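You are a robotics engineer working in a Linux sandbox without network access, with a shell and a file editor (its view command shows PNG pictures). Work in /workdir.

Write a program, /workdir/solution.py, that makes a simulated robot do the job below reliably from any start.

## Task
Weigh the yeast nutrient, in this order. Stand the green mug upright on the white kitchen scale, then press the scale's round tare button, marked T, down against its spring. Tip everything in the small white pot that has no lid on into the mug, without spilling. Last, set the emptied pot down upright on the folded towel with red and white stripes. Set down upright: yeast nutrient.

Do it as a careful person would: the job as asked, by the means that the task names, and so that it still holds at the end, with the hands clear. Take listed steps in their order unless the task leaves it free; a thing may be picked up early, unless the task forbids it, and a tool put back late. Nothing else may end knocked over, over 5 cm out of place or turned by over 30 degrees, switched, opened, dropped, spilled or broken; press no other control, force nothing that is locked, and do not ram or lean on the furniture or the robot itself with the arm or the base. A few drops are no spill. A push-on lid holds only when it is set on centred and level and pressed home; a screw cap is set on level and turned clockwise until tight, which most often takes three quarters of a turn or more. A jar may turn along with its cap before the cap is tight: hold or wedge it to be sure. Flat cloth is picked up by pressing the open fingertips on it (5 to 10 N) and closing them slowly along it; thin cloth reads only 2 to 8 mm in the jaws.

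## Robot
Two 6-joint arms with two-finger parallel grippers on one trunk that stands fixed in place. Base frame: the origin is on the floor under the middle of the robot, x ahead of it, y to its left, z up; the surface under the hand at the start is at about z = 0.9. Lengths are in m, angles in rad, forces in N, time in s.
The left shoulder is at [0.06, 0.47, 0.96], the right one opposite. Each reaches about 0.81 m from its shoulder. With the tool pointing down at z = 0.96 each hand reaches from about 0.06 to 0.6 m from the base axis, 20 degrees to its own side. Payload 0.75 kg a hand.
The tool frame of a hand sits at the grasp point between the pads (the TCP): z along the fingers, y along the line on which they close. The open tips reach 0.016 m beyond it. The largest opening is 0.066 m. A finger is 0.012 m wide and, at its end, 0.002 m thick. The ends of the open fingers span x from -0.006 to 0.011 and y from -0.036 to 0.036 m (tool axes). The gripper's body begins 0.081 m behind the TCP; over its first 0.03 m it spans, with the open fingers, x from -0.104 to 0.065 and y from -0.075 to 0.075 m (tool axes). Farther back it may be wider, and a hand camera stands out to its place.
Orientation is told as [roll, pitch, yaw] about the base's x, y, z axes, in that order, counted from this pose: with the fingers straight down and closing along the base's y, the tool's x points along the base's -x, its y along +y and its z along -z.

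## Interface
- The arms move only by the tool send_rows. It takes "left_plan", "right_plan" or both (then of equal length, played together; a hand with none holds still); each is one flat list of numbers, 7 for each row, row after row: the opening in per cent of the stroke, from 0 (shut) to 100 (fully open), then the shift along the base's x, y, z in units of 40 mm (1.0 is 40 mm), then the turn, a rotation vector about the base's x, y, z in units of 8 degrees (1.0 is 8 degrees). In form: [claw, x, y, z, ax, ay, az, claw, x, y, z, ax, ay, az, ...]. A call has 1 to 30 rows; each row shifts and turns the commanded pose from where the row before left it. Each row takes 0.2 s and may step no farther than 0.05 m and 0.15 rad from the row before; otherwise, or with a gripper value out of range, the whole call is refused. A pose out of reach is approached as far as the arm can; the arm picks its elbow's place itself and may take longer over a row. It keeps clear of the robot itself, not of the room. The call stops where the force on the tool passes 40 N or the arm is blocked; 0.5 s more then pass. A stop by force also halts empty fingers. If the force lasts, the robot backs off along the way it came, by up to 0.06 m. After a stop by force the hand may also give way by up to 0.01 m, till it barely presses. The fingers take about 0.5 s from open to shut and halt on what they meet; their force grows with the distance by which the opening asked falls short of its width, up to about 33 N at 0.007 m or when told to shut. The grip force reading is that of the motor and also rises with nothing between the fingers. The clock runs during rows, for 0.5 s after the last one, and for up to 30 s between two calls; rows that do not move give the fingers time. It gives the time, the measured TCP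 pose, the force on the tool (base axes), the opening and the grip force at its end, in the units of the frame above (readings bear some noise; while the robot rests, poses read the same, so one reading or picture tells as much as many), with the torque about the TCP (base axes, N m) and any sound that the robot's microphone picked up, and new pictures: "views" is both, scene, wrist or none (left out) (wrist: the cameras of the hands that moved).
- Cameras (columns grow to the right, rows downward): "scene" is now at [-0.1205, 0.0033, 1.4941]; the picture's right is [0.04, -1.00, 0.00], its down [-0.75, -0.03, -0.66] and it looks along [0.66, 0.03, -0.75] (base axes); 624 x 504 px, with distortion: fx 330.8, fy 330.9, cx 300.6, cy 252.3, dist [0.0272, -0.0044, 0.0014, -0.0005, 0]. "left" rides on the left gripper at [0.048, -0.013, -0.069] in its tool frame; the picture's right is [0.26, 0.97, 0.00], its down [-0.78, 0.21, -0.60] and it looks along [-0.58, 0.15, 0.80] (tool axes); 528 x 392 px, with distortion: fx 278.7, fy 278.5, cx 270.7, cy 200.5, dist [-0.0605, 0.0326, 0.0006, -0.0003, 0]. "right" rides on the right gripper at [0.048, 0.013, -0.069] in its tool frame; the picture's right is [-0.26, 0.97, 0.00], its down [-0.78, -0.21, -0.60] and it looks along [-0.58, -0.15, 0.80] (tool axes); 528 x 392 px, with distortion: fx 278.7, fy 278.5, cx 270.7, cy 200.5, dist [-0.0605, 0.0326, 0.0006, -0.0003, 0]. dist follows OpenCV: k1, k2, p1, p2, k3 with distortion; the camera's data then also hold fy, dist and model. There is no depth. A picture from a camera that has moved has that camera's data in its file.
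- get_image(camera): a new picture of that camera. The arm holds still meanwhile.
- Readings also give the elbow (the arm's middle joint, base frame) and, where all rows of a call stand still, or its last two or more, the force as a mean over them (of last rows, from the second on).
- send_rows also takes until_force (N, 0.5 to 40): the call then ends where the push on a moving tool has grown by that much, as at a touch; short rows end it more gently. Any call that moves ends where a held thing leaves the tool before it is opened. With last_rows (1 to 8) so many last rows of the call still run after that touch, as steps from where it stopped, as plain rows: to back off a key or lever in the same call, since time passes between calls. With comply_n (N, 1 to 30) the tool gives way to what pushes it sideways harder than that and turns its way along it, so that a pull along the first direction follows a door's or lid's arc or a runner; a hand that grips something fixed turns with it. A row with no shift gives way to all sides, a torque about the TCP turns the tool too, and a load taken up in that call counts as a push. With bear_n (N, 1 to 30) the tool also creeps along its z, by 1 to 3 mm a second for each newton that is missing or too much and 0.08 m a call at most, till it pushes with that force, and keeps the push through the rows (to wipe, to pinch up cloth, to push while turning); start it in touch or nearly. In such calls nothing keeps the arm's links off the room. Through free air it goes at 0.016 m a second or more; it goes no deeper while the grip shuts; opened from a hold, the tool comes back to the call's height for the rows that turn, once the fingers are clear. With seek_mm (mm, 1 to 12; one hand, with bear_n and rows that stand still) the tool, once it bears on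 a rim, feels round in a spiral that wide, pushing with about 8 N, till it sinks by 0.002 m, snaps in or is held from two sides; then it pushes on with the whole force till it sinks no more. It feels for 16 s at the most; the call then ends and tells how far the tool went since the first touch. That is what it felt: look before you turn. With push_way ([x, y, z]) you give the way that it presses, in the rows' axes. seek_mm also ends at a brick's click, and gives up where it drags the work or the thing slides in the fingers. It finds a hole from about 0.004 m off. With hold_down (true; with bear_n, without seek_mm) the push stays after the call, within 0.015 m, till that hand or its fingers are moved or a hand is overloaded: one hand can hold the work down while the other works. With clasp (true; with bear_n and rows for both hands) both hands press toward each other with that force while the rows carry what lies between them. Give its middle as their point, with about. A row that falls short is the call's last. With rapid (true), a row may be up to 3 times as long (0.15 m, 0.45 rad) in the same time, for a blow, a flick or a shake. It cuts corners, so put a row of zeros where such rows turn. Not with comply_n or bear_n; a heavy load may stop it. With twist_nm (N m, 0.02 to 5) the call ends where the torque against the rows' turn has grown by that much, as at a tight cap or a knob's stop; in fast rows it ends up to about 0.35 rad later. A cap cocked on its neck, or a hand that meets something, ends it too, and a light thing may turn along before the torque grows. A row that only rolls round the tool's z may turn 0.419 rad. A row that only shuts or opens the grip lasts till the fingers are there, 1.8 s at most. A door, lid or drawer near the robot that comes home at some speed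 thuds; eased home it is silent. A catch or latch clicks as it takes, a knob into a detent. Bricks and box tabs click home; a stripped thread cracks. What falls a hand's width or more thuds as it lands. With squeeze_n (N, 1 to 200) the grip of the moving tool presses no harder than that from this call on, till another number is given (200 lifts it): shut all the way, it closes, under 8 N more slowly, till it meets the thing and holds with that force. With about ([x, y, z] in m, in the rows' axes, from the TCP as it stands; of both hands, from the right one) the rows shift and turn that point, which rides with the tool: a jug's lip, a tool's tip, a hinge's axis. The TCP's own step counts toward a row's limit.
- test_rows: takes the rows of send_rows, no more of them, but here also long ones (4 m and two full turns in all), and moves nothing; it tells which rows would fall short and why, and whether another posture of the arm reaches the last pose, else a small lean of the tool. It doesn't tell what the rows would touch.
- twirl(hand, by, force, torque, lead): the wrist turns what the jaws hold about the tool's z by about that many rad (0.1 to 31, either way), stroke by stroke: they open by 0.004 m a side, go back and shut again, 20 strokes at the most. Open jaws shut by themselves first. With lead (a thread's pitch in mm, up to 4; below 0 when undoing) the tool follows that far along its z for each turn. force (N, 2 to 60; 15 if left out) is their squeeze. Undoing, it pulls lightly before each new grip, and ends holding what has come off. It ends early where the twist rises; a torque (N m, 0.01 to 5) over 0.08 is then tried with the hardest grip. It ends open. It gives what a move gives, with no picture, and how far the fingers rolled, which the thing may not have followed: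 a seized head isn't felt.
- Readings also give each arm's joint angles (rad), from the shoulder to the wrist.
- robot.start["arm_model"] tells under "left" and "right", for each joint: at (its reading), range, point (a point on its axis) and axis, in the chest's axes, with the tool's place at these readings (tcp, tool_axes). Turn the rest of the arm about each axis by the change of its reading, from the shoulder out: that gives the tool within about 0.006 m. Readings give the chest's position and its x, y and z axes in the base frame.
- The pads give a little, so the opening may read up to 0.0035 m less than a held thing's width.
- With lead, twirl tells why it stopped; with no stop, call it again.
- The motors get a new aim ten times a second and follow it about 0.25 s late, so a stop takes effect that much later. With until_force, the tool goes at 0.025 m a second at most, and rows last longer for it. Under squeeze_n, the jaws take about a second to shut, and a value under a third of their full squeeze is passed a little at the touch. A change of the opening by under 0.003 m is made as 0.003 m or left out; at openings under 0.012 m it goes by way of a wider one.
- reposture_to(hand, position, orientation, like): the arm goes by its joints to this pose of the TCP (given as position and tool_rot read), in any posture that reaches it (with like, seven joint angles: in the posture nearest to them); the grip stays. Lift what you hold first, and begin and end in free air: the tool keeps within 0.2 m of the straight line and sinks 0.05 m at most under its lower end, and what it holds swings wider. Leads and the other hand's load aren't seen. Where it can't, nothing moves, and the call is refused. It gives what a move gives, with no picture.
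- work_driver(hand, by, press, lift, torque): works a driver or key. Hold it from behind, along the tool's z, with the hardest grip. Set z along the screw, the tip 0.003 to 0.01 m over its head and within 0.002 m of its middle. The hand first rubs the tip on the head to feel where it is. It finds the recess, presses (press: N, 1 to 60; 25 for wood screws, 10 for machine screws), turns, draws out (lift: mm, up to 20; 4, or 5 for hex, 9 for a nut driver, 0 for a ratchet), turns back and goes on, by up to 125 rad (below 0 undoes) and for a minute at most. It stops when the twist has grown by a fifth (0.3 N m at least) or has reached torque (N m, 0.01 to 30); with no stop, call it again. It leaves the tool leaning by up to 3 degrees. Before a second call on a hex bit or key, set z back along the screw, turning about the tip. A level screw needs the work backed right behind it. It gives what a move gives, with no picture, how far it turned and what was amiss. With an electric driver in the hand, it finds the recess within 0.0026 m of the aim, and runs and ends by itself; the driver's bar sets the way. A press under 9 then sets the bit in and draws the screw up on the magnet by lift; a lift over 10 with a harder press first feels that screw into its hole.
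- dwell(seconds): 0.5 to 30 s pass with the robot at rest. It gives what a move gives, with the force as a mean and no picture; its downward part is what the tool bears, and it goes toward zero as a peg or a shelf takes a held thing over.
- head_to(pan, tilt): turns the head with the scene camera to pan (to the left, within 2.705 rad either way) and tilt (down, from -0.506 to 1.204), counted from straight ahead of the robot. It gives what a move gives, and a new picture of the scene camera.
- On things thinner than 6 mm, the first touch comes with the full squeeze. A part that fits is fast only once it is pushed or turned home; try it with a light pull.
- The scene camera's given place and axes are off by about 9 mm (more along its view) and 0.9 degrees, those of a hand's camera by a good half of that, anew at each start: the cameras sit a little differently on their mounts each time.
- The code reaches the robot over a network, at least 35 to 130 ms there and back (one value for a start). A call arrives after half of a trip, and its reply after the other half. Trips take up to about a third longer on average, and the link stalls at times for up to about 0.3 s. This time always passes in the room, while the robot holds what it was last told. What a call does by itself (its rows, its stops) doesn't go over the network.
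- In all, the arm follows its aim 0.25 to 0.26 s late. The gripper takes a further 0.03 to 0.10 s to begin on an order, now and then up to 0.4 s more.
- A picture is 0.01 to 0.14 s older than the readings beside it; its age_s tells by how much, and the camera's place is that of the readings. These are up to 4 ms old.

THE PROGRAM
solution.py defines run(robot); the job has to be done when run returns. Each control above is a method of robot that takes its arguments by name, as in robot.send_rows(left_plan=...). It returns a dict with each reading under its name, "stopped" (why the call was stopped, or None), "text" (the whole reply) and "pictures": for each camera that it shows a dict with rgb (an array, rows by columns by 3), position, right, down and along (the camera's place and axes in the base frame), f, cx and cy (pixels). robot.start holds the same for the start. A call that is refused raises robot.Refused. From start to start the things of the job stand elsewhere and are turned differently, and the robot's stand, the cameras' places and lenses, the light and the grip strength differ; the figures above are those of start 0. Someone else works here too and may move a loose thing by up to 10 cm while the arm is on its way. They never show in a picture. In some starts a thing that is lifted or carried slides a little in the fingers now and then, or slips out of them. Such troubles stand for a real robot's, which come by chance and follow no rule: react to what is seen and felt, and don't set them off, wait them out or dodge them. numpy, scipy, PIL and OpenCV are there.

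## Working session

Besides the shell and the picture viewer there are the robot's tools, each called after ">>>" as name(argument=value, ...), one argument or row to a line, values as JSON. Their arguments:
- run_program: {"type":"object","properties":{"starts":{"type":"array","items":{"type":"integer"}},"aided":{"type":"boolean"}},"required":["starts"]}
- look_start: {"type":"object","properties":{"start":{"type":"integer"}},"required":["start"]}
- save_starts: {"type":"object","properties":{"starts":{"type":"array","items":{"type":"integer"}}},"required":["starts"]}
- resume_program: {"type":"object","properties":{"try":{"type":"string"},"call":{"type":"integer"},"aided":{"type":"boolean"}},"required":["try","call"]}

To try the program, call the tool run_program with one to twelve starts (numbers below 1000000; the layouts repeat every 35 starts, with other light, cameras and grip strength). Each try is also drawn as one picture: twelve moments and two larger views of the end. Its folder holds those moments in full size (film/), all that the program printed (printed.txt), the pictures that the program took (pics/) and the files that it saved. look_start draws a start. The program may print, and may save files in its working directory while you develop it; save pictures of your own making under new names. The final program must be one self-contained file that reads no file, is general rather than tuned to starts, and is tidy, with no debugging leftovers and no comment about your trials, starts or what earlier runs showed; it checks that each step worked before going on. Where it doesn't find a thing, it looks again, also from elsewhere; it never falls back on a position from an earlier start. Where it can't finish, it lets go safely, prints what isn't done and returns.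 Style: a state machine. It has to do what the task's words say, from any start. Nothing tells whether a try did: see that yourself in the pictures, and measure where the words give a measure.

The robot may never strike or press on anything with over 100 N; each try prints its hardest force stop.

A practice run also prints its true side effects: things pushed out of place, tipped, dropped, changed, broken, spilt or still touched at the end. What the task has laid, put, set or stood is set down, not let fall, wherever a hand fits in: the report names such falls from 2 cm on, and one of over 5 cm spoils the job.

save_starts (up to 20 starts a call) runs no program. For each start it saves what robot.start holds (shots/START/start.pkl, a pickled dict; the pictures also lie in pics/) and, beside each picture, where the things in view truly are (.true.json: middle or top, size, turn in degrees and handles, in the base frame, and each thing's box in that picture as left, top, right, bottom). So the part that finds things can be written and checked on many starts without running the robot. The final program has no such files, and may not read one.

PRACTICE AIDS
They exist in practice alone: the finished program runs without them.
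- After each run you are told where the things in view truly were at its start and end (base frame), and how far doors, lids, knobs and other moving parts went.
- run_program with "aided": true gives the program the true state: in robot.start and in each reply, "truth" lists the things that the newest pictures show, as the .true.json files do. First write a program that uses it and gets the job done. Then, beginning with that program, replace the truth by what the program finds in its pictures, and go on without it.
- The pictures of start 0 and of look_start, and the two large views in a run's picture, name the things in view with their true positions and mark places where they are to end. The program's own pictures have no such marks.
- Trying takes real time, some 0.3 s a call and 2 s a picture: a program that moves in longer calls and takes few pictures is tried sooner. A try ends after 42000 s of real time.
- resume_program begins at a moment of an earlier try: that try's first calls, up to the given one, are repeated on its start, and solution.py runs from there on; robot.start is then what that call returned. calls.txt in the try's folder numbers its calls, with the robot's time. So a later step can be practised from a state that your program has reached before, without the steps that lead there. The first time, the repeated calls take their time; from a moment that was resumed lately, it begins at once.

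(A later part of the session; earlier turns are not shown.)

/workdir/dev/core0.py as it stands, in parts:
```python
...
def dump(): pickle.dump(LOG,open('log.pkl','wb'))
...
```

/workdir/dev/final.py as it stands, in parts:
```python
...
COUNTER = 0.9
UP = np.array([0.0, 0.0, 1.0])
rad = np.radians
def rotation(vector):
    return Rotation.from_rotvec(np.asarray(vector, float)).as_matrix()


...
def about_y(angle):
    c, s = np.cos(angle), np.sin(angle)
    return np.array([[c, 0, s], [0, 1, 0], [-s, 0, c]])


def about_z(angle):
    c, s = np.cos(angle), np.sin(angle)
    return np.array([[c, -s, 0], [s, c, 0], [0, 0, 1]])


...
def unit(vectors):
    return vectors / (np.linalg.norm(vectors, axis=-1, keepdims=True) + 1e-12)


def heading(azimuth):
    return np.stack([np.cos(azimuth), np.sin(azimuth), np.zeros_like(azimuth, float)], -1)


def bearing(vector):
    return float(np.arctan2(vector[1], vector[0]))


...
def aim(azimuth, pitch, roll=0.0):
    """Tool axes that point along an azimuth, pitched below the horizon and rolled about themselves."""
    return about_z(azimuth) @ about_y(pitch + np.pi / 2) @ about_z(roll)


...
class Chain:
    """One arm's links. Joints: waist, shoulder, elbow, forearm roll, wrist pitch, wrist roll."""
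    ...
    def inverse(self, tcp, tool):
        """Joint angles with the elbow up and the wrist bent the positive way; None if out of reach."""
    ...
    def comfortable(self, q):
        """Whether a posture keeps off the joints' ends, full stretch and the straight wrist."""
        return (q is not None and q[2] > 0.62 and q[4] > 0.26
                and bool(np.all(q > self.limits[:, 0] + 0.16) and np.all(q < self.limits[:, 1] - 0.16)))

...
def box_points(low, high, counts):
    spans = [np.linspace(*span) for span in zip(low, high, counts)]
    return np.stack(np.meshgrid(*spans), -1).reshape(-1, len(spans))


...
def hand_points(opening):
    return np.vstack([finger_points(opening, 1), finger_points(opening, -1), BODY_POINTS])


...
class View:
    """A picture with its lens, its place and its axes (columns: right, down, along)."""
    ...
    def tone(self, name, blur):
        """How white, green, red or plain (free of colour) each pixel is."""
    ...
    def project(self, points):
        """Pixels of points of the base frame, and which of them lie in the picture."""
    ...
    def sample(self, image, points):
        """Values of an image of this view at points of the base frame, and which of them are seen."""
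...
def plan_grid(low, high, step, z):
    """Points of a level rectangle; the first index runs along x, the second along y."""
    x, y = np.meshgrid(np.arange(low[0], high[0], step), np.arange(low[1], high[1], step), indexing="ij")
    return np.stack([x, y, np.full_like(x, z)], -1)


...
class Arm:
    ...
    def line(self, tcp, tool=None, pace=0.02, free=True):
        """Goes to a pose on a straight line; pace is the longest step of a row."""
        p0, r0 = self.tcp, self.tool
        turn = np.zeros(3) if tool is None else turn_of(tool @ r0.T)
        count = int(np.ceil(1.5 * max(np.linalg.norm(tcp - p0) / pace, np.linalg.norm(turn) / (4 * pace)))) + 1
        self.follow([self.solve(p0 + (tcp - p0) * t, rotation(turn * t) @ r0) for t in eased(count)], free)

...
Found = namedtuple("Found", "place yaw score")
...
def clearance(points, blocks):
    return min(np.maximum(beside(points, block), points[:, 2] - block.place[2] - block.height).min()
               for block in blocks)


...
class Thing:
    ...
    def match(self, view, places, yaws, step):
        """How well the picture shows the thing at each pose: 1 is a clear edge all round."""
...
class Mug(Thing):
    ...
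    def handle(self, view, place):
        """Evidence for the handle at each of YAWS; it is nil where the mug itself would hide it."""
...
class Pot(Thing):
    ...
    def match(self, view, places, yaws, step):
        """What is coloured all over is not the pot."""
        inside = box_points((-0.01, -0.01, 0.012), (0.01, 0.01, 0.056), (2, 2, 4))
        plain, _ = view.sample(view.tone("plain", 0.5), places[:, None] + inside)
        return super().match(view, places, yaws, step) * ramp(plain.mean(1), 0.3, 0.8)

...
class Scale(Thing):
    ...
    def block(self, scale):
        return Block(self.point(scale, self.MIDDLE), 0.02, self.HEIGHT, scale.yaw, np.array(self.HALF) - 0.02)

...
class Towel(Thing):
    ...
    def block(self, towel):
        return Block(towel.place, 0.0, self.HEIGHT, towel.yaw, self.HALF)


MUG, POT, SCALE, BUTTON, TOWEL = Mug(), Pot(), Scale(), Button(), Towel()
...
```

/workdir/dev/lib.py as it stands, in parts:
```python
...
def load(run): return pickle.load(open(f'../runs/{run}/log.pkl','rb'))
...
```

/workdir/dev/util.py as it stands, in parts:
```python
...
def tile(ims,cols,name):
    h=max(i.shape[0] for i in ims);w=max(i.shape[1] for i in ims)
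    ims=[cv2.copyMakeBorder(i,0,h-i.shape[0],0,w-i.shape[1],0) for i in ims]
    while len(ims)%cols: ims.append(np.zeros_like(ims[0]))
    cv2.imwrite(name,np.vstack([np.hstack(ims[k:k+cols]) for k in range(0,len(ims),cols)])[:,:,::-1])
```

>>> run_program(
  starts=[113,114,115,116,117,118,119,120],
  aided=true,
)

```text
start 113: the program ran to its end; ended at 136 s after 56 calls; force stops 0; side effects: mug tipped; mug was dropped, not set down; picture: runs/020_start113/film.png
truly, at the start (base frame, m): mug middle [0.365, 0.191, 0.947], turned 145.0 degrees; kitchen scale pan top [0.448, 0.0, 0.918], turned -90.0 degrees; kitchen scale tare button middle [0.344, -0.055, 0.919], slid to -0.0 (shut 0.0, open 0.002); yeast nutrient pot middle [0.249, -0.125, 0.93], turned -86.0 degrees; folded tea towel middle [0.511, -0.239, 0.908], turned -180.0 degrees; tea towel middle [0.45, 0.432, 0.903], its own corners [[0.275, 0.534, 0.901], [0.278, 0.529, 0.903], [0.284, 0.531, 0.904], [0.289, 0.531, 0.906]], 26% lying open; induction plate heat dial middle [0.619, -0.55, 0.937], turned to 210.0 degrees (shut 210.0, open 0.0)
truly, at the end (base frame, m): mug middle [0.481, 0.163, 0.931], turned 162.0 degrees; kitchen scale pan top [0.448, 0.0, 0.918], turned -90.0 degrees; kitchen scale tare button middle [0.344, -0.055, 0.919], slid to -0.0 (shut 0.0, open 0.002); yeast nutrient pot middle [0.249, -0.125, 0.93], turned -86.0 degrees; folded tea towel middle [0.511, -0.239, 0.908], turned -180.0 degrees; kitchen scale middle [0.43, 0.0, 0.909], turned -90.0 degrees; tea towel middle [0.45, 0.432, 0.903], its own corners [[0.275, 0.534, 0.901], [0.278, 0.529, 0.903], [0.284, 0.531, 0.904], [0.289, 0.531, 0.906]], 26% lying open; kettle switch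 middle [0.728, 0.066, 0.938], turned to 0.0 degrees (shut 0.0, open 14.0); measuring jug middle [0.7, 0.315, 0.972], turned -90.0 degrees; induction plate heat dial middle [0.619, -0.55, 0.937], turned to 210.0 degrees (shut 210.0, open 0.0)
truly, parts that move: kitchen scale tare button slides from 0 (shut) to 2 (open) mm: -0 at the start, -0 to -0 on the way, -0 at the end; induction plate heat dial turns from 210 (shut) to 0 (open) degrees: 210 at the start, 210 to 210 on the way, 210 at the end; kettle switch turns from 0 (shut) to 14 (open) degrees: 0 at the start, 0 to 0 on the way, 0 at the end; kettle lid turns from 0 (shut) to 82 (open) degrees: -0 at the start, -0 to -0 on the way, -0 at the end; narrow top drawer slides from 0 (shut) to 420 (open) mm: 0 at the start, 0 to 0 on the way, 0 at the end
drop at 9 stand_mug: injected
tilt 89 [0.481, 0.163, 0.931]
EXC KeyError: 'collected'

start 114: the program ran to its end; ended at 140 s after 57 calls; force stops 0; side effects: mug tipped; picture: runs/020_start114/film.png
truly, at the start (base frame, m): mug middle [0.404, 0.217, 0.947], turned -35.0 degrees; kitchen scale pan top [0.448, 0.0, 0.918], turned -90.0 degrees; kitchen scale tare button middle [0.344, -0.055, 0.919], slid to -0.0 (shut 0.0, open 0.002); yeast nutrient pot middle [0.31, -0.14, 0.93], turned -152.0 degrees; folded tea towel middle [0.54, -0.21, 0.908], turned -90.0 degrees; tea towel middle [0.45, 0.432, 0.903], its own corners [[0.275, 0.534, 0.901], [0.278, 0.529, 0.903], [0.284, 0.531, 0.904], [0.289, 0.531, 0.906]], 26% lying open; induction plate heat dial middle [0.619, -0.55, 0.937], turned to 210.0 degrees (shut 210.0, open 0.0)
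truly, at the end (base frame, m): mug middle [0.516, 0.141, 0.931], turned -57.0 degrees; kitchen scale pan top [0.448, 0.0, 0.918], turned -90.0 degrees; kitchen scale tare button middle [0.344, -0.055, 0.919], slid to -0.0 (shut 0.0, open 0.002); yeast nutrient pot middle [0.31, -0.14, 0.93], turned -152.0 degrees; folded tea towel middle [0.54, -0.21, 0.908], turned -90.0 degrees; kitchen scale middle [0.43, 0.0, 0.909], turned -90.0 degrees; kettle switch middle [0.728, 0.066, 0.938], turned to 0.0 degrees (shut 0.0, open 14.0); measuring jug middle [0.7, 0.315, 0.972], turned -90.0 degrees; tea towel middle [0.45, 0.432, 0.903], its own corners [[0.275, 0.534, 0.901], [0.278, 0.529, 0.903], [0.284, 0.531, 0.904], [0.289, 0.531, 0.906]], 26% lying open; induction plate heat dial middle [0.619, -0.55, 0.937], turned to 210.0 degrees (shut 210.0, open 0.0); kettle middle [0.823, 0.038, 1.014], turned -120.0 degrees; kettle lid middle [0.838, 0.062, 1.115], turned to -0.0 degrees (shut 0.0, open 82.0); kettle base middle [0.839, 0.066, 0.911], turned -120.0 degrees
truly, parts that move: kitchen scale tare button slides from 0 (shut) to 2 (open) mm: -0 at the start, -0 to -0 on the way, -0 at the end; induction plate heat dial turns from 210 (shut) to 0 (open) degrees: 210 at the start, 210 to 210 on the way, 210 at the end; kettle switch turns from 0 (shut) to 14 (open) degrees: 0 at the start, 0 to 0 on the way, 0 at the end; kettle lid turns from 0 (shut) to 82 (open) degrees: -0 at the start, -0 to -0 on the way, -0 at the end; narrow top drawer slides from 0 (shut) to 420 (open) mm: 0 at the start, 0 to 0 on the way, 0 at the end
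drop at 29 stand_mug: injected
tilt 89 [0.516, 0.141, 0.931]
EXC KeyError: 'collected'

start 115: the program ran to its end; ended at 262 s after 126 calls; force stops 0; side effects: none; picture: runs/020_start115/film.png
truly, at the start (base frame, m): mug middle [0.5, 0.299, 0.947], turned 81.0 degrees; kitchen scale pan top [0.448, 0.1, 0.918], turned -90.0 degrees; kitchen scale tare button middle [0.344, 0.045, 0.919], slid to -0.0 (shut 0.0, open 0.002); yeast nutrient pot middle [0.333, -0.178, 0.93], turned 152.0 degrees; folded tea towel middle [0.504, -0.149, 0.908], turned -154.0 degrees; tea towel middle [0.45, 0.532, 0.903], its own corners [[0.275, 0.634, 0.901], [0.278, 0.629, 0.903], [0.284, 0.631, 0.904], [0.289, 0.631, 0.906]], 26% lying open; induction plate heat dial middle [0.619, -0.45, 0.937], turned to 210.0 degrees (shut 210.0, open 0.0); measuring jug middle [0.7, 0.415, 0.972], turned -90.0 degrees
truly, at the end (base frame, m): mug middle [0.462, 0.111, 0.965], turned 24.0 degrees; kitchen scale tare button middle [0.344, 0.045, 0.919], slid to -0.0 (shut 0.0, open 0.002); yeast nutrient pot middle [0.333, -0.178, 0.93], turned 152.0 degrees; folded tea towel middle [0.504, -0.149, 0.908], turned -154.0 degrees; kitchen scale middle [0.43, 0.1, 0.909], turned -90.0 degrees; tea towel middle [0.45, 0.532, 0.903], its own corners [[0.275, 0.634, 0.901], [0.278, 0.629, 0.903], [0.284, 0.631, 0.904], [0.289, 0.631, 0.906]], 26% lying open; induction plate heat dial middle [0.619, -0.45, 0.937], turned to 210.0 degrees (shut 210.0, open 0.0)
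truly, parts that move: kitchen scale tare button slides from 0 (shut) to 2 (open) mm: -0 at the start, -0 to -0 on the way, -0 at the end; induction plate heat dial turns from 210 (shut) to 0 (open) degrees: 210 at the start, 210 to 210 on the way, 210 at the end; kettle switch turns from 0 (shut) to 14 (open) degrees: 0 at the start, 0 to 0 on the way, 0 at the end; narrow top drawer slides from 0 (shut) to 420 (open) mm: 0 at the start, 0 to 0 on the way, 0 at the end; kettle lid turns from 0 (shut) to 82 (open) degrees: -0 at the start, -0 to -0 on the way, -0 at the end
stand_mug: the left arm stopped: stopped in row 13 (left hand): the held thing left the tool; the commanded pose is now the measured one
tilt 0 [0.484, 0.256, 0.947]
drop at 35 stand_mug: injected
tilt 0 [0.499, 0.248, 0.947]
drop at 20 stand_mug: injected
tilt 0 [0.494, 0.235, 0.947]
EXC KeyError: 'mug stands'

start 116: the program ran to its end; ended at 142 s after 57 calls; force stops 0; side effects: mug tipped; picture: runs/020_start116/film.png
truly, at the start (base frame, m): mug middle [0.53, 0.163, 0.947], turned -98.0 degrees; kitchen scale pan top [0.448, 0.0, 0.918], turned -90.0 degrees; kitchen scale tare button middle [0.344, -0.055, 0.919], slid to -0.0 (shut 0.0, open 0.002); yeast nutrient pot middle [0.374, -0.259, 0.93], turned 77.0 degrees; folded tea towel middle [0.54, -0.21, 0.908], turned -90.0 degrees; tea towel middle [0.45, 0.432, 0.903], its own corners [[0.275, 0.534, 0.901], [0.278, 0.529, 0.903], [0.284, 0.531, 0.904], [0.289, 0.531, 0.906]], 26% lying open; induction plate heat dial middle [0.619, -0.55, 0.937], turned to 210.0 degrees (shut 210.0, open 0.0)
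truly, at the end (base frame, m): mug middle [0.403, 0.19, 0.931], turned -173.0 degrees; kitchen scale pan top [0.448, 0.0, 0.918], turned -90.0 degrees; kitchen scale tare button middle [0.344, -0.055, 0.919], slid to -0.0 (shut 0.0, open 0.002); yeast nutrient pot middle [0.374, -0.259, 0.93], turned 77.0 degrees; folded tea towel middle [0.54, -0.21, 0.908], turned -90.0 degrees; kitchen scale middle [0.43, 0.0, 0.909], turned -90.0 degrees; tea towel middle [0.45, 0.432, 0.903], its own corners [[0.275, 0.534, 0.901], [0.278, 0.529, 0.903], [0.284, 0.531, 0.904], [0.289, 0.531, 0.906]], 26% lying open; induction plate heat dial middle [0.619, -0.55, 0.937], turned to 210.0 degrees (shut 210.0, open 0.0); measuring jug middle [0.7, 0.315, 0.972], turned -90.0 degrees; kettle switch middle [0.728, 0.066, 0.938], turned to 0.0 degrees (shut 0.0, open 14.0)
truly, parts that move: kitchen scale tare button slides from 0 (shut) to 2 (open) mm: -0 at the start, -0 to -0 on the way, -0 at the end; induction plate heat dial turns from 210 (shut) to 0 (open) degrees: 210 at the start, 210 to 210 on the way, 210 at the end; kettle switch turns from 0 (shut) to 14 (open) degrees: 0 at the start, 0 to 0 on the way, 0 at the end; kettle lid turns from 0 (shut) to 82 (open) degrees: -0 at the start, -0 to -0 on the way, -0 at the end; narrow top drawer slides from 0 (shut) to 420 (open) mm: 0 at the start, 0 to 0 on the way, 0 at the end
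drop at 22 stand_mug: injected
clearing the hands: the left arm stopped: stopped in row 7 (left hand): the held thing left the tool; the commanded pose is now the measured one
tilt 89 [0.403, 0.19, 0.931]
EXC KeyError: 'collected'

start 117: the program ran to its end; ended at 170 s after 74 calls; force stops 0; side effects: mug tipped; picture: runs/020_start117/film.png
truly, at the start (base frame, m): mug middle [0.578, 0.162, 0.947], turned -79.0 degrees; kitchen scale pan top [0.548, 0.0, 0.918], turned -90.0 degrees; kitchen scale tare button middle [0.444, -0.055, 0.919], slid to -0.0 (shut 0.0, open 0.002); yeast nutrient pot middle [0.359, -0.189, 0.93], turned -137.0 degrees; folded tea towel middle [0.576, -0.266, 0.908], turned -26.0 degrees; tea towel middle [0.55, 0.432, 0.903], its own corners [[0.375, 0.534, 0.901], [0.378, 0.529, 0.903], [0.384, 0.531, 0.904], [0.389, 0.531, 0.906]], 26% lying open
truly, at the end (base frame, m): mug middle [0.695, 0.178, 0.931], turned -13.0 degrees; kitchen scale pan top [0.548, 0.0, 0.918], turned -90.0 degrees; kitchen scale tare button middle [0.444, -0.055, 0.919], slid to -0.0 (shut 0.0, open 0.002); yeast nutrient pot middle [0.359, -0.189, 0.93], turned -137.0 degrees; folded tea towel middle [0.576, -0.266, 0.908], turned -26.0 degrees; measuring jug middle [0.8, 0.315, 0.972], turned -90.0 degrees; tea towel middle [0.55, 0.432, 0.903], its own corners [[0.375, 0.534, 0.901], [0.378, 0.529, 0.903], [0.384, 0.531, 0.904], [0.389, 0.531, 0.906]], 26% lying open; kettle switch middle [0.828, 0.066, 0.938], turned to 0.0 degrees (shut 0.0, open 14.0); kitchen scale middle [0.53, 0.0, 0.909], turned -90.0 degrees; trial jar middle [1.0, 0.37, 1.025], turned -90.0 degrees; kettle middle [0.923, 0.038, 1.014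], turned -120.0 degrees; kettle lid middle [0.938, 0.062, 1.115], turned to -0.0 degrees (shut 0.0, open 82.0); kettle base middle [0.939, 0.066, 0.911], turned -120.0 degrees
truly, parts that move: kitchen scale tare button slides from 0 (shut) to 2 (open) mm: -0 at the start, -0 to -0 on the way, -0 at the end; narrow top drawer slides from 0 (shut) to 420 (open) mm: 0 at the start, 0 to 0 on the way, 0 at the end; induction plate heat dial turns from 210 (shut) to 0 (open) degrees: 210 at the start, 210 to 210 on the way, 210 at the end; kettle switch turns from 0 (shut) to 14 (open) degrees: 0 at the start, 0 to 0 on the way, 0 at the end; kettle lid turns from 0 (shut) to 82 (open) degrees: -0 at the start, -0 to -0 on the way, -0 at the end
drop at 42 stand_mug: injected
tilt 0 [0.566, 0.146, 0.947]
drop at 19 stand_mug: injected
tilt 89 [0.695, 0.178, 0.931]
EXC KeyError: 'collected'

start 118: the program ran to its end; ended at 129 s after 52 calls; force stops 0; side effects: mug tipped; mug was dropped, not set down; picture: runs/020_start118/film.png
truly, at the start (base frame, m): mug middle [0.603, 0.188, 0.947], turned -41.0 degrees; kitchen scale pan top [0.548, 0.0, 0.918], turned -90.0 degrees; kitchen scale tare button middle [0.444, -0.055, 0.919], slid to -0.0 (shut 0.0, open 0.002); yeast nutrient pot middle [0.401, -0.251, 0.93], turned -33.0 degrees; folded tea towel middle [0.591, -0.248, 0.908], turned -76.0 degrees; tea towel middle [0.55, 0.432, 0.903], its own corners [[0.375, 0.534, 0.901], [0.378, 0.529, 0.903], [0.384, 0.531, 0.904], [0.389, 0.531, 0.906]], 26% lying open
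truly, at the end (base frame, m): mug middle [0.693, 0.117, 0.931], turned -68.0 degrees; kitchen scale pan top [0.548, 0.0, 0.918], turned -90.0 degrees; kitchen scale tare button middle [0.444, -0.055, 0.919], slid to -0.0 (shut 0.0, open 0.002); yeast nutrient pot middle [0.401, -0.251, 0.93], turned -33.0 degrees; folded tea towel middle [0.591, -0.248, 0.908], turned -76.0 degrees; kitchen scale middle [0.53, 0.0, 0.909], turned -90.0 degrees; measuring jug middle [0.8, 0.315, 0.972], turned -90.0 degrees; kettle switch middle [0.828, 0.066, 0.938], turned to 0.0 degrees (shut 0.0, open 14.0); tea towel middle [0.55, 0.432, 0.903], its own corners [[0.375, 0.534, 0.901], [0.378, 0.529, 0.903], [0.384, 0.531, 0.904], [0.389, 0.531, 0.906]], 26% lying open; kettle middle [0.923, 0.038, 1.014], turned -120.0 degrees; kettle lid middle [0.938, 0.062, 1.115], turned to -0.0 degrees (shut 0.0, open 82.0); kettle base middle [0.939, 0.066, 0.911], turned -120.0 degrees
truly, parts that move: kitchen scale tare button slides from 0 (shut) to 2 (open) mm: -0 at the start, -0 to -0 on the way, -0 at the end; induction plate heat dial turns from 210 (shut) to 0 (open) degrees: 210 at the start, 210 to 210 on the way, 210 at the end; narrow top drawer slides from 0 (shut) to 420 (open) mm: 0 at the start, 0 to 0 on the way, 0 at the end; kettle switch turns from 0 (shut) to 14 (open) degrees: 0 at the start, 0 to 0 on the way, 0 at the end; kettle lid turns from 0 (shut) to 82 (open) degrees: -0 at the start, -0 to -0 on the way, -0 at the end
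drop at 42 stand_mug: injected
tilt 89 [0.693, 0.117, 0.931]
EXC KeyError: 'collected'

start 119: the program ran to its end; ended at 142 s after 57 calls; force stops 0; side effects: mug tipped; picture: runs/020_start119/film.png
truly, at the start (base frame, m): mug middle [0.402, 0.192, 0.947], turned -75.0 degrees; kitchen scale pan top [0.448, 0.0, 0.918], turned -90.0 degrees; kitchen scale tare button middle [0.344, -0.055, 0.919], slid to -0.0 (shut 0.0, open 0.002); yeast nutrient pot middle [0.361, -0.182, 0.93], turned 117.0 degrees; folded tea towel middle [0.54, -0.21, 0.908], turned -90.0 degrees; tea towel middle [0.45, 0.432, 0.903], its own corners [[0.275, 0.534, 0.901], [0.278, 0.529, 0.903], [0.284, 0.531, 0.904], [0.289, 0.531, 0.906]], 26% lying open; induction plate heat dial middle [0.619, -0.55, 0.937], turned to 210.0 degrees (shut 210.0, open 0.0)
truly, at the end (base frame, m): mug middle [0.438, 0.187, 0.956], turned -8.0 degrees; kitchen scale pan top [0.448, 0.0, 0.918], turned -90.0 degrees; kitchen scale tare button middle [0.344, -0.055, 0.919], slid to -0.0 (shut 0.0, open 0.002); yeast nutrient pot middle [0.361, -0.182, 0.93], turned 117.0 degrees; folded tea towel middle [0.54, -0.21, 0.908], turned -90.0 degrees; kitchen scale middle [0.43, 0.0, 0.909], turned -90.0 degrees; tea towel middle [0.45, 0.432, 0.903], its own corners [[0.275, 0.534, 0.901], [0.278, 0.529, 0.903], [0.284, 0.531, 0.904], [0.289, 0.531, 0.906]], 26% lying open; induction plate heat dial middle [0.619, -0.55, 0.937], turned to 210.0 degrees (shut 210.0, open 0.0); measuring jug middle [0.7, 0.315, 0.972], turned -90.0 degrees; kettle switch middle [0.728, 0.066, 0.938], turned to 0.0 degrees (shut 0.0, open 14.0)
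truly, parts that move: kitchen scale tare button slides from 0 (shut) to 2 (open) mm: -0 at the start, -0 to -0 on the way, -0 at the end; induction plate heat dial turns from 210 (shut) to 0 (open) degrees: 210 at the start, 210 to 210 on the way, 210 at the end; kettle switch turns from 0 (shut) to 14 (open) degrees: 0 at the start, 0 to 0 on the way, 0 at the end; kettle lid turns from 0 (shut) to 82 (open) degrees: -0 at the start, -0 to -0 on the way, -0 at the end; narrow top drawer slides from 0 (shut) to 420 (open) mm: 0 at the start, 0 to 0 on the way, 0 at the end
drop at 10 stand_mug: injected
tilt 89 [0.438, 0.187, 0.956]
EXC KeyError: 'collected'

start 120: the program ran to its end; ended at 302 s after 144 calls; force stops 0; side effects: none; picture: runs/020_start120/film.png
truly, at the start (base frame, m): mug middle [0.475, 0.277, 0.947], turned -144.0 degrees; kitchen scale pan top [0.448, 0.05, 0.918], turned -90.0 degrees; kitchen scale tare button middle [0.344, -0.005, 0.919], slid to -0.0 (shut 0.0, open 0.002); yeast nutrient pot middle [0.294, -0.183, 0.93], turned 97.0 degrees; folded tea towel middle [0.54, -0.16, 0.908], turned -90.0 degrees; tea towel middle [0.45, 0.482, 0.903], its own corners [[0.275, 0.584, 0.901], [0.278, 0.579, 0.903], [0.284, 0.581, 0.904], [0.289, 0.581, 0.906]], 26% lying open; induction plate heat dial middle [0.619, -0.5, 0.937], turned to 210.0 degrees (shut 210.0, open 0.0)
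truly, at the end (base frame, m): mug middle [0.427, 0.046, 0.965], turned -164.0 degrees; kitchen scale tare button middle [0.343, -0.006, 0.919], slid to -0.0 (shut 0.0, open 0.002); yeast nutrient pot middle [0.294, -0.183, 0.93], turned 97.0 degrees; folded tea towel middle [0.54, -0.16, 0.908], turned -90.0 degrees; kitchen scale middle [0.43, 0.049, 0.909], turned -90.0 degrees; tea towel middle [0.45, 0.482, 0.903], its own corners [[0.275, 0.584, 0.901], [0.278, 0.579, 0.903], [0.284, 0.581, 0.904], [0.289, 0.581, 0.906]], 26% lying open; induction plate heat dial middle [0.619, -0.5, 0.937], turned to 210.0 degrees (shut 210.0, open 0.0)
truly, parts that move: kitchen scale tare button slides from 0 (shut) to 2 (open) mm: -0 at the start, -0 to -0 on the way, -0 at the end; induction plate heat dial turns from 210 (shut) to 0 (open) degrees: 210 at the start, 210 to 210 on the way, 210 at the end; kettle switch turns from 0 (shut) to 14 (open) degrees: 0 at the start, 0 to 0 on the way, 0 at the end; kettle lid turns from 0 (shut) to 82 (open) degrees: -0 at the start, -0 to -0 on the way, -0 at the end; narrow top drawer slides from 0 (shut) to 420 (open) mm: 0 at the start, 0 to 0 on the way, 0 at the end
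drop at 22 stand_mug: injected
tilt 0 [0.483, 0.273, 0.947]
drop at -1 stand_mug: injected
tilt 0 [0.493, 0.267, 0.947]
drop at 29 stand_mug: injected
tilt 0 [0.499, 0.267, 0.947]
EXC KeyError: 'mug stands'
```

```bash
cd /workdir/dev; cat > lying.py <<'EOF'
import sys,pickle,cv2,numpy as np
from util import tile
ims=[]
for run in sys.argv[1:]:
    D=pickle.load(open(f'../runs/{run}/log.pkl','rb'))['views']
    i=max(i for i,d in enumerate(D) if d['side']=='scene')
    m=next(t for t in D[i]['truth'] if t['name']=='mug');print(run,i,len(D),m)
    for d in [D[i]]+(D[i+1:i+4]+3*[D[i]])[:3]:
        im=d['view']['rgb']
        im=cv2.resize(im[110:310,150:420],(352,261),interpolation=cv2.INTER_CUBIC) if d['side']=='scene' else cv2.resize(im,(352,261),interpolation=cv2.INTER_AREA)
        cv2.putText(im,run,(4,14),0,0.45,(255,255,0),1);ims.append(im)
tile(ims,4,'z.png')
EOF
python3 lying.py 020_start113 020_start114 020_start116 020_start117 020_start118 020_start119
```

```text
020_start113 18 22 {'name': 'mug', 'centre': [0.481, 0.163, 0.931], 'size': [0.116, 0.078, 0.095], 'yaw': 162.0, 'tilt': 89, 'foot_top_z': [0.869, 0.992], 'handles': [[0.437, 0.186, 0.907]]}
020_start114 18 22 {'name': 'mug', 'centre': [0.516, 0.141, 0.931], 'size': [0.116, 0.078, 0.095], 'yaw': -57.0, 'tilt': 89, 'foot_top_z': [0.869, 0.992], 'handles': [[0.548, 0.105, 0.907]]}
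020_start116 18 22 {'name': 'mug', 'centre': [0.403, 0.19, 0.931], 'size': [0.116, 0.078, 0.095], 'yaw': -173.0, 'tilt': 89, 'foot_top_z': [0.869, 0.992], 'handles': [[0.355, 0.192, 0.907]]}
020_start117 24 27 {'name': 'mug', 'centre': [0.695, 0.178, 0.931], 'size': [0.116, 0.078, 0.095], 'yaw': -13.0, 'tilt': 89, 'foot_top_z': [0.869, 0.992], 'handles': [[0.744, 0.175, 0.907]]}
020_start118 18 20 {'name': 'mug', 'centre': [0.693, 0.117, 0.931], 'size': [0.116, 0.078, 0.095], 'yaw': -68.0, 'tilt': 89, 'foot_top_z': [0.869, 0.992], 'handles': [[0.719, 0.075, 0.907]]}
020_start119 18 22 {'name': 'mug', 'centre': [0.438, 0.187, 0.956], 'size': [0.116, 0.078, 0.095], 'yaw': -8.0, 'tilt': 89, 'foot_top_z': [0.89, 1.021], 'handles': [[0.449, 0.193, 1.008]]}
```

View /workdir/dev/z.png

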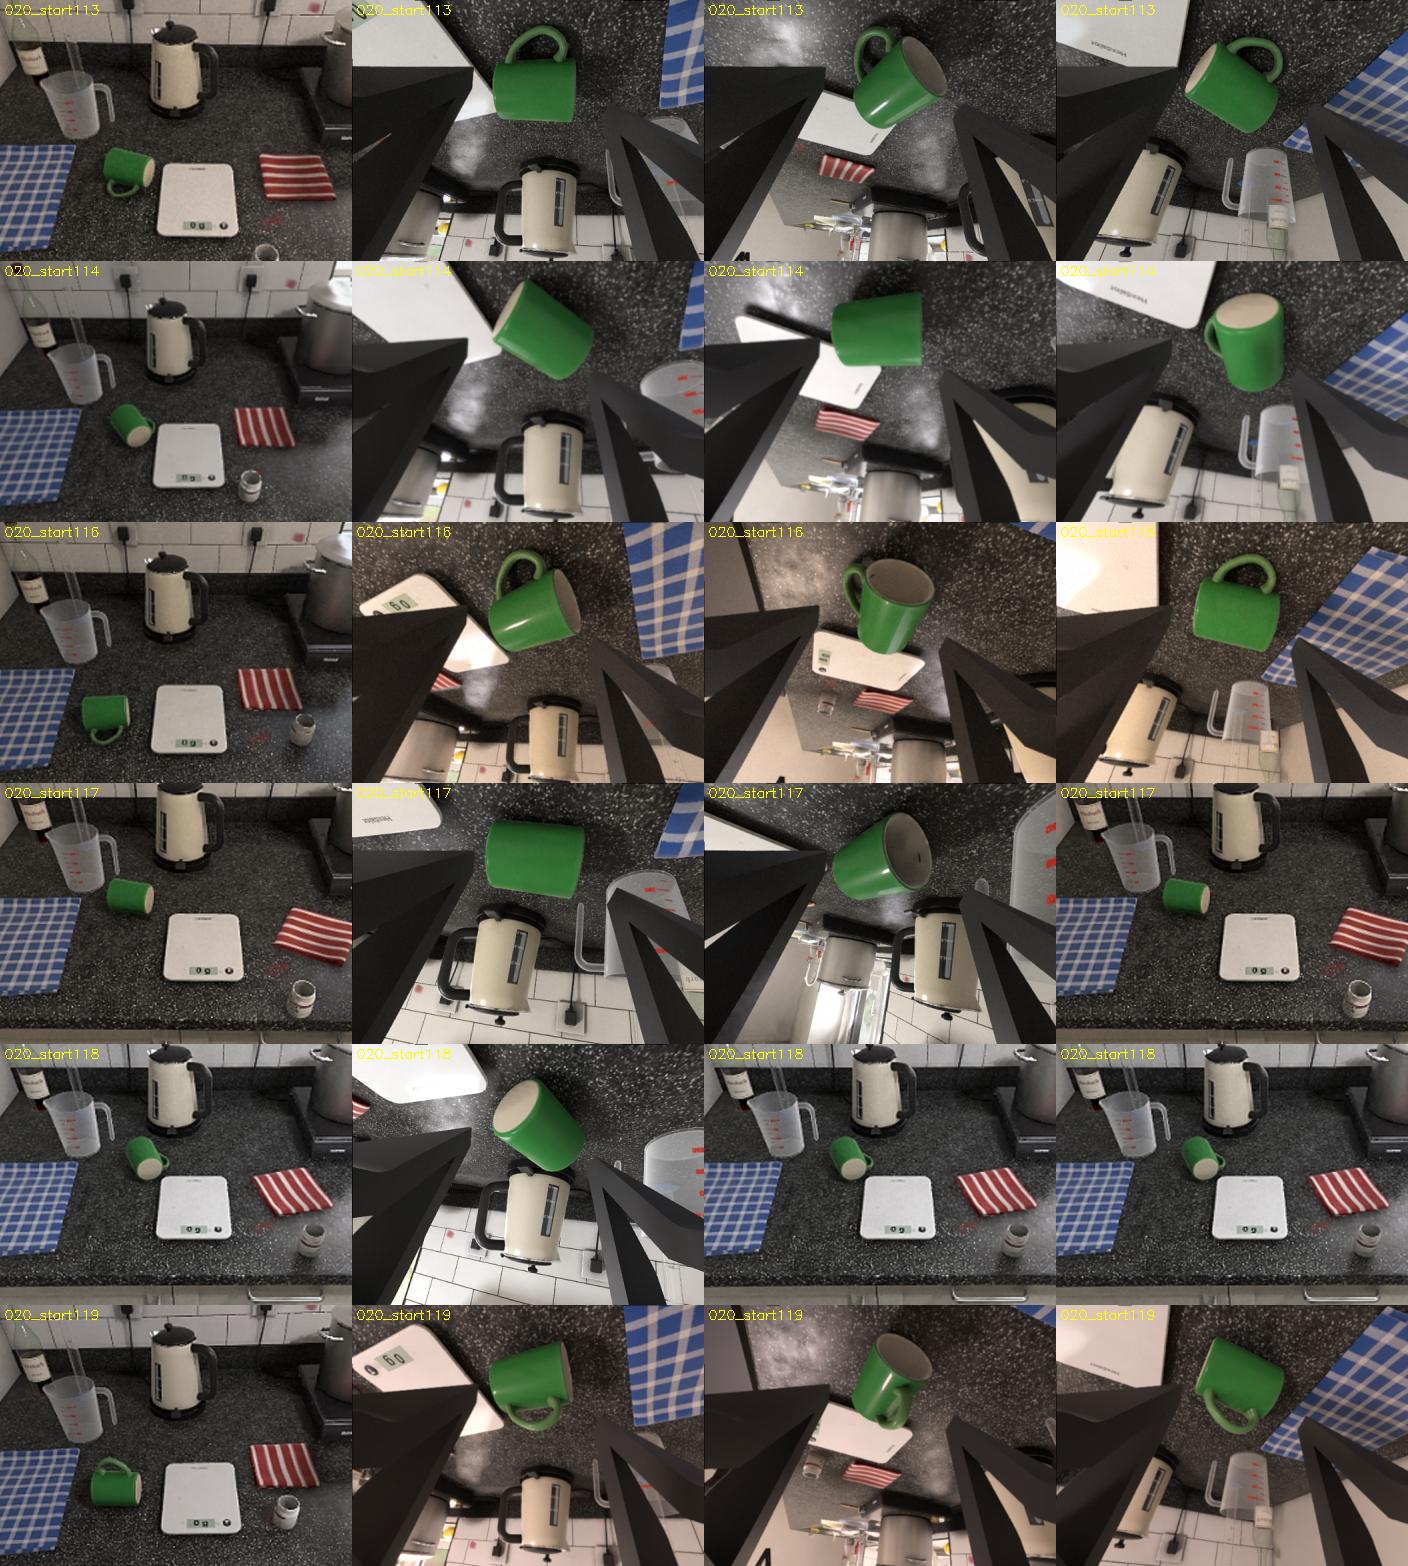

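```bash
cd /workdir/dev; cat > t20.py <<'EOF'
import pickle,sys
from final import *
S=pickle.load(open('../shots/0/start.pkl','rb'))
CH={s:Chain(s,S) for s in('left','right')}
def pinch(az,pitch,side,roll):
    offset=(MUG.RADIUS-0.005)*heading(az+side*np.pi/2)+0.005*heading(az)
    depth=np.interp(pitch,rad([30,43,72]),[0.0,0.006,0.018])
    return offset+(MUG.HEIGHT-depth)*UP,aim(az,pitch,roll)
pts=hand_points(0.03)
def feasible(ch,mid,d,pan,scale,pitches):
    M=about_z(d)@about_y(np.pi/2);foot=mid-M[:,2]*MUG.HEIGHT/2
    for pitch in rad(pitches):
      for side in(1,-1):
        for roll in(0,np.pi):
          if not any(ch.comfortable(ch.inverse(pan+p,t)) and ch.comfortable(ch.inverse(pan+p+0.03*UP,t)) for p,t in (pinch(a,pitch,side,roll) for a in rad(np.arange(0,360,15.)))): continue
          for az in rad(np.arange(0,360,10.)):
            p,t=pinch(az,pitch,side,roll);p,t=foot+M@p,M@t
            if t[2,2]>-0.2: continue
            if not all(ch.comfortable(ch.inverse(q,t)) for q in(p,p-0.05*t[:,2],p+0.06*UP)): continue
            h=p+pts@t.T
            if h[:,2].min()<COUNTER+0.008 or clearance(h,[scale])<0.005: continue
            return np.degrees(pitch)
    return 0
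for sx,sy in((0.45,0),(0.55,0),(0.45,0.1)):
  sc=Found(np.array([sx,sy,COUNTER]),0.,1);pan=sc.place+0.018*UP
  print('scale',sx,sy,'d:',list(range(0,360,30)))
  for dx,dy in((-0.08,0.18),(0,0.18),(0.07,0.16),(0.14,0.15),(0,0)):
    mid=np.array([sx+dx,sy+dy,COUNTER+0.039+(0.018 if dy==0 else 0)])
    print(mid[:2].round(2),' '.join('%2.0f/%2.0f'%tuple(feasible(CH[s],mid,rad(d),pan,SCALE.block(sc),[60,52,45,38,30]) for s in CH) for d in range(0,360,30)))
EOF
time python3 t20.py
```

```text
scale 0.45 0 d: [0, 30, 60, 90, 120, 150, 180, 210, 240, 270, 300, 330]
[0.37 0.18] 38/ 0 60/ 0 60/ 0 60/ 0 60/ 0 60/ 0 60/38 60/60 52/52 38/52  0/30  0/ 0
[0.45 0.18] 30/ 0 45/ 0 60/ 0 60/ 0 60/ 0 60/ 0 60/ 0 52/ 0 52/52 38/ 0  0/ 0  0/ 0
[0.52 0.16]  0/ 0 30/ 0 60/ 0 60/ 0 60/ 0 52/ 0 60/ 0 52/ 0 45/ 0  0/ 0  0/ 0  0/ 0
[0.59 0.15]  0/ 0  0/ 0 45/ 0 60/ 0 60/ 0 52/ 0 60/ 0 52/ 0 30/ 0  0/ 0  0/ 0  0/ 0
[0.45 0.  ]  0/ 0 45/ 0 60/ 0 60/ 0 60/30 60/52 60/60 52/60 30/60  0/60  0/60  0/45
scale 0.55 0 d: [0, 30, 60, 90, 120, 150, 180, 210, 240, 270, 300, 330]
[0.47 0.18]  0/ 0 45/ 0 45/ 0 45/ 0 45/ 0 45/ 0 45/ 0 45/38 45/ 0 30/ 0  0/ 0  0/ 0
[0.55 0.18]  0/ 0 30/ 0 45/ 0 45/ 0 45/ 0 45/ 0 45/ 0 45/ 0 45/ 0  0/ 0  0/ 0  0/ 0
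[0.62 0.16]  0/ 0  0/ 0 30/ 0 45/ 0 45/ 0 45/ 0 45/ 0 45/ 0 30/ 0  0/ 0  0/ 0  0/ 0
[0.69 0.15]  0/ 0  0/ 0  0/ 0 45/ 0 45/ 0 45/ 0 45/ 0 45/ 0  0/ 0  0/ 0  0/ 0  0/ 0
[0.55 0.  ]  0/ 0  0/ 0 45/ 0 45/ 0 45/ 0 45/45 45/45 45/45  0/45  0/45  0/45  0/ 0
scale 0.45 0.1 d: [0, 30, 60, 90, 120, 150, 180, 210, 240, 270, 300, 330]
[0.37 0.28] 38/ 0 52/ 0 60/ 0 60/ 0 60/ 0 52/ 0 60/ 0 60/ 0 52/ 0 52/ 0 30/ 0  0/ 0
[0.45 0.28] 30/ 0 45/ 0 60/ 0 60/ 0 60/ 0 52/ 0 60/ 0 52/ 0 52/ 0 45/ 0 30/ 0  0/ 0
[0.52 0.26]  0/ 0 30/ 0 60/ 0 60/ 0 60/ 0 52/ 0 60/ 0 52/ 0 52/ 0 38/ 0  0/ 0  0/ 0
[0.59 0.25]  0/ 0  0/ 0 45/ 0 60/ 0 60/ 0 52/ 0 60/ 0 52/ 0 52/ 0 30/ 0  0/ 0  0/ 0
[0.45 0.1 ]  0/ 0 52/ 0 60/ 0 60/ 0 60/ 0 60/38 60/45 60/45 52/45 30/45  0/38  0/ 0
real	0m6.494s
user	0m6.647s
sys	0m0.040s
```

```bash
cd /workdir/dev; cat > t21.py <<'EOF'
import pickle,cv2,numpy as np
from util import tile
from final import *
ims=[]
def mk(d):
    v=View.__new__(View);v.__dict__.update(d['view']);v.tones={};return v
for run,idx in(('020_start113',(19,20,21)),('020_start114',(19,21)),('020_start116',(20,21)),('020_start119',(20,))):
    D=pickle.load(open(f'../runs/{run}/log.pkl','rb'))['views']
    m=next(t for t in D[18]['truth'] if t['name']=='mug')
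    for i in idx:
        v=mk(D[i]);u,w=v.project(np.array(m['centre']))[0].astype(int)
        ims.append(cv2.resize(cv2.getRectSubPix(v.rgb,(180,180),(int(u),int(w))),None,fx=2,fy=2,interpolation=cv2.INTER_CUBIC))
tile(ims,4,'z.png')
EOF
python3 t21.py
```

```text
(no output)
```

View /workdir/dev/z.png

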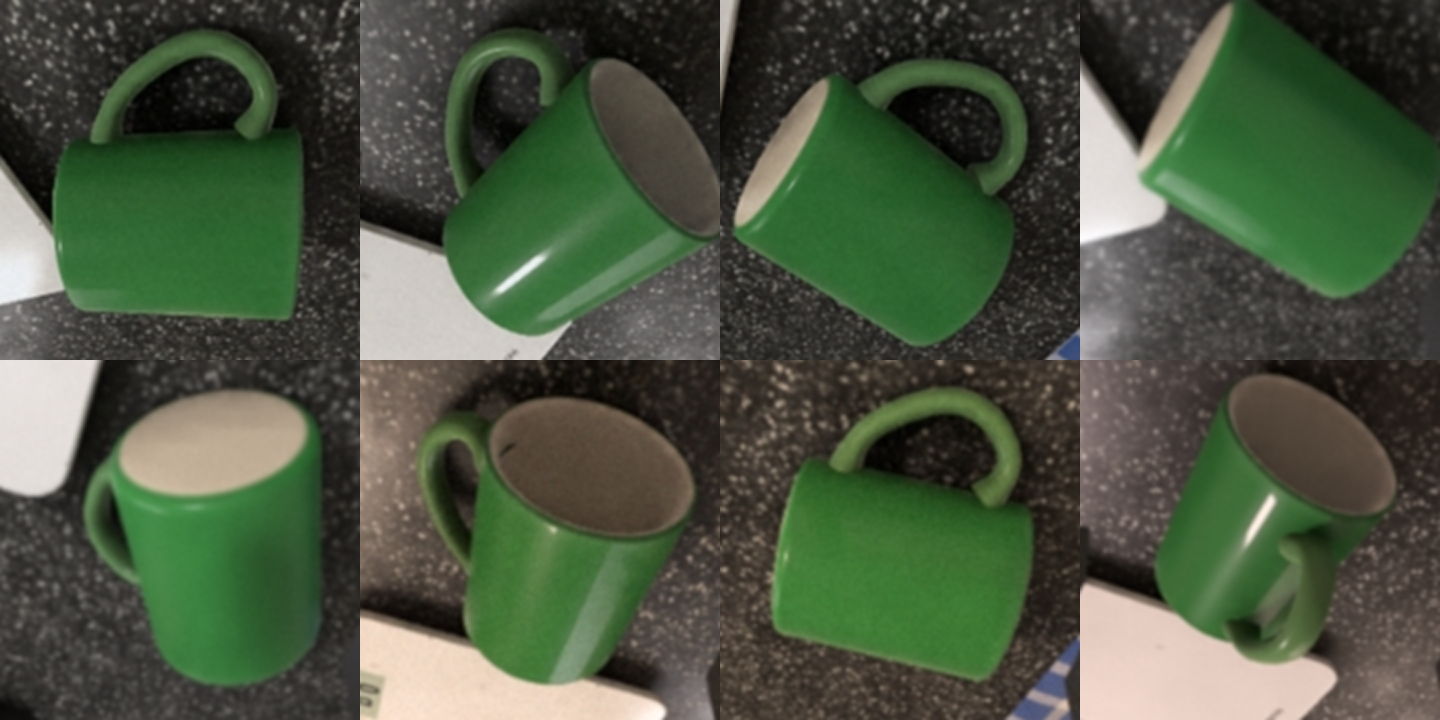

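```bash
cd /workdir/dev; cat > t22.py <<'EOF'
import pickle,sys,time,copy
from final import *
from util import tile
def mk(d):
    v=View.__new__(View);v.__dict__.update(d['view']);v.tones={};return v
def turned(self,axes):
    view=copy.copy(self);view.place,view.axes=self.place@axes,axes.T@self.axes;return view
View.turned=turned
def attitude(self,views,near,starts=None):
    def best(middle,axes,step,count):
        middles=middle+step*box_points([-count]*3,[count]*3,[2*count+1]*3)
        feet=middles@axes-self.HEIGHT/2*UP
        scores=np.mean([self.match(view.turned(axes),feet,None,step) for view in views],0)
        return scores.max(),middles[scores.argmax()],axes
    ways=[about_z(yaw)@about_y(tilt) for tilt in rad([15,78,90]) for yaw in rad(np.arange(0,360,20))]
    fits=sorted((best(near,axes,0.012,3) for axes in ways),key=lambda fit:-fit[0])[:3]
    out=[]
    for fit in fits+[(0,fits[0][1],fits[0][2]@about_y(np.pi))]:
        for step in (0.008,0.004,0.004,0.002,0.001,0.001):
            fit=max((best(fit[1],fit[2]@rotation(15*step*np.append(turn,0)),step,1) for turn in box_points((-1,-1),(1,1),(3,3))),key=lambda fit:fit[0])
        out.append((best(fit[1],fit[2],0.003,0)[0],*fit[1:]))
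    return out
CASES=[('020_start113',18,(19,20,21)),('020_start114',18,(19,20,21)),('020_start116',18,(19,20,21)),('020_start117',24,(25,26)),('020_start119',18,(19,20,21)),('018_start4',19,(20,27,22))]
if __name__=='__main__':
  ims=[];R={}
  for run,s,idx in CASES:
    D=pickle.load(open(f'../runs/{run}/log.pkl','rb'))['views']
    m=next(t for t in D[s]['truth'] if t['name']=='mug')
    sv=mk(D[s]);grid=plan_grid((0.18,-0.5),(0.78,0.5),0.005,COUNTER+0.045)
    g,seen=sv.sample(sv.tone('green',0.5),grid);g=cv2.blur(g*seen,(15,15));near=grid.reshape(-1,3)[g.argmax()]
    views=[mk(D[i]) for i in idx];t=time.time();out=attitude(MUG,views,near)
    print(run,'near',near.round(3),round(g.max(),2),'true',m['centre'],m['tilt'],round(time.time()-t,1))
    for sc,mid,ax in out:
        h=sum(MUG.handle(v.turned(ax),mid@ax-MUG.HEIGHT/2*UP) for v in views)
        print('   %.3f'%sc,mid.round(4),'tilt %.0f az %.0f'%(np.degrees(np.arccos(ax[2,2])),np.degrees(bearing(ax[:,2]))),'handle %.1f'%h.max(),(ax@heading(MUG.YAWS[h.argmax()])).round(2))
    R[run]=out
  pickle.dump(R,open('att.pkl','wb'))
EOF
python3 t22.py
```

```text
020_start113 near [0.5   0.165 0.945] 1.0 true [0.481, 0.163, 0.931] 89 1.4
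   0.680 [0.499 0.159 0.938] tilt 88 az 73 handle 16.6 [-0.83  0.27 -0.48]
   0.680 [0.499 0.159 0.938] tilt 88 az 73 handle 16.5 [-0.83  0.27 -0.49]
   0.678 [0.499 0.159 0.938] tilt 88 az 73 handle 16.5 [-0.86  0.28 -0.42]
   0.485 [0.498 0.16  0.94 ] tilt 91 az -109 handle 5.6 [-0.74  0.26 -0.63]
020_start114 near [0.535 0.17  0.945] 0.95 true [0.516, 0.141, 0.931] 89 1.4
   0.697 [0.506 0.159 0.937] tilt 95 az -145 handle 3.7 [ 0.55 -0.72 -0.42]
   0.529 [0.506 0.161 0.94 ] tilt 81 az 37 handle 2.9 [ 0.6  -0.68 -0.43]
   0.700 [0.506 0.159 0.937] tilt 96 az -144 handle 4.1 [ 0.57 -0.72 -0.4 ]
   0.540 [0.506 0.16  0.939] tilt 83 az 36 handle 3.1 [ 0.57 -0.7  -0.43]
020_start116 near [0.41  0.195 0.945] 1.0 true [0.403, 0.19, 0.931] 89 1.4
   0.751 [0.412 0.194 0.938] tilt 87 az 98 handle 2.8 [-0.9  -0.11 -0.42]
   0.751 [0.412 0.194 0.938] tilt 87 az 98 handle 2.8 [-0.9  -0.11 -0.42]
   0.718 [0.412 0.193 0.938] tilt 88 az 97 handle 3.0 [-0.86 -0.09 -0.5 ]
   0.474 [0.412 0.193 0.938] tilt 90 az -83 handle 0.0 [ 0.01  0.   -1.  ]
020_start117 near [0.685 0.185 0.945] 1.0 true [0.695, 0.178, 0.931] 89 0.9
   0.766 [0.683 0.181 0.937] tilt 89 az 77 handle 0.0 [-0.89  0.19  0.42]
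   0.766 [0.683 0.181 0.937] tilt 89 az 77 handle 0.0 [-0.89  0.19  0.42]
   0.507 [0.681 0.18  0.94 ] tilt 85 az -107 handle 0.0 [ 0.02 -0.09 -1.  ]
   0.473 [0.681 0.181 0.94 ] tilt 87 az -104 handle 0.0 [-0.79  0.24  0.57]
020_start119 near [0.425 0.19  0.945] 1.0 true [0.438, 0.187, 0.956] 89 1.3
   0.639 [0.439 0.184 0.94 ] tilt 87 az 88 handle 2.2 [ 0.25 -0.05  0.97]
   0.641 [0.439 0.184 0.94 ] tilt 88 az 87 handle 3.8 [ 0.2  -0.05  0.98]
   0.639 [0.439 0.184 0.94 ] tilt 88 az 88 handle 2.7 [ 0.24 -0.05  0.97]
   0.460 [0.439 0.184 0.941] tilt 90 az -93 handle 0.0 [-0.25  0.01  0.97]
018_start4 near [0.46  0.2   0.945] 0.98 true [0.434, 0.177, 0.937] 75 1.3
   0.757 [0.446 0.179 0.948] tilt 71 az -109 handle 12.1 [-0.77  0.04 -0.63]
   0.763 [0.446 0.18  0.948] tilt 104 az 75 handle 2.5 [-0.66 -0.01 -0.75]
   0.762 [0.446 0.18  0.948] tilt 104 az 74 handle 2.9 [-0.93  0.32  0.19]
   0.770 [0.447 0.179 0.947] tilt 104 az 74 handle 2.7 [-0.71  0.01 -0.71]
```

```bash
cd /workdir/dev; cat > t23.py <<'EOF'
from t22 import *
R=pickle.load(open('att.pkl','rb'));ims=[]
for run,i,k in(('020_start113',19,0),('020_start113',21,0),('020_start116',21,0)):
    D=pickle.load(open(f'../runs/{run}/log.pkl','rb'))['views'];m=next(t for t in D[18]['truth'] if t['name']=='mug')
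    _,mid,ax=R[run][k];a=ax[:,2];h=np.array(m['handles'][0])-mid;print('handle along',h@a,'radial',np.linalg.norm(h-a*(h@a)));r=unit(h-a*(h@a))
    v=mk(D[i]);zs,rs=np.meshgrid(np.arange(-0.01,0.105,0.00025),np.arange(0.085,-0.045,-0.00025))
    P=mid+(zs[...,None]-0.0475)*a+rs[...,None]*r
    im=v.sample(v.rgb,P)[0].copy()
    for z in np.arange(0,0.101,0.01): cv2.line(im,(int((z+0.01)/0.00025),0),(int((z+0.01)/0.00025),520),(255,255,255) if round(z*100)%5==0 else(120,120,120),1)
    for q in np.arange(-0.04,0.081,0.01): cv2.line(im,(0,int((0.085-q)/0.00025)),(460,int((0.085-q)/0.00025)),(255,255,255) if round(q*100)%4==0 else(120,120,120),1)
    ims.append(im)
tile(ims,3,'z.png')
EOF
python3 t23.py
```

```text
handle along 0.007020791746687451 radial 0.07405881772786846
handle along 0.007020791746687451 radial 0.07405881772786846
handle along 0.004358269085556989 radial 0.0647688620447967
```

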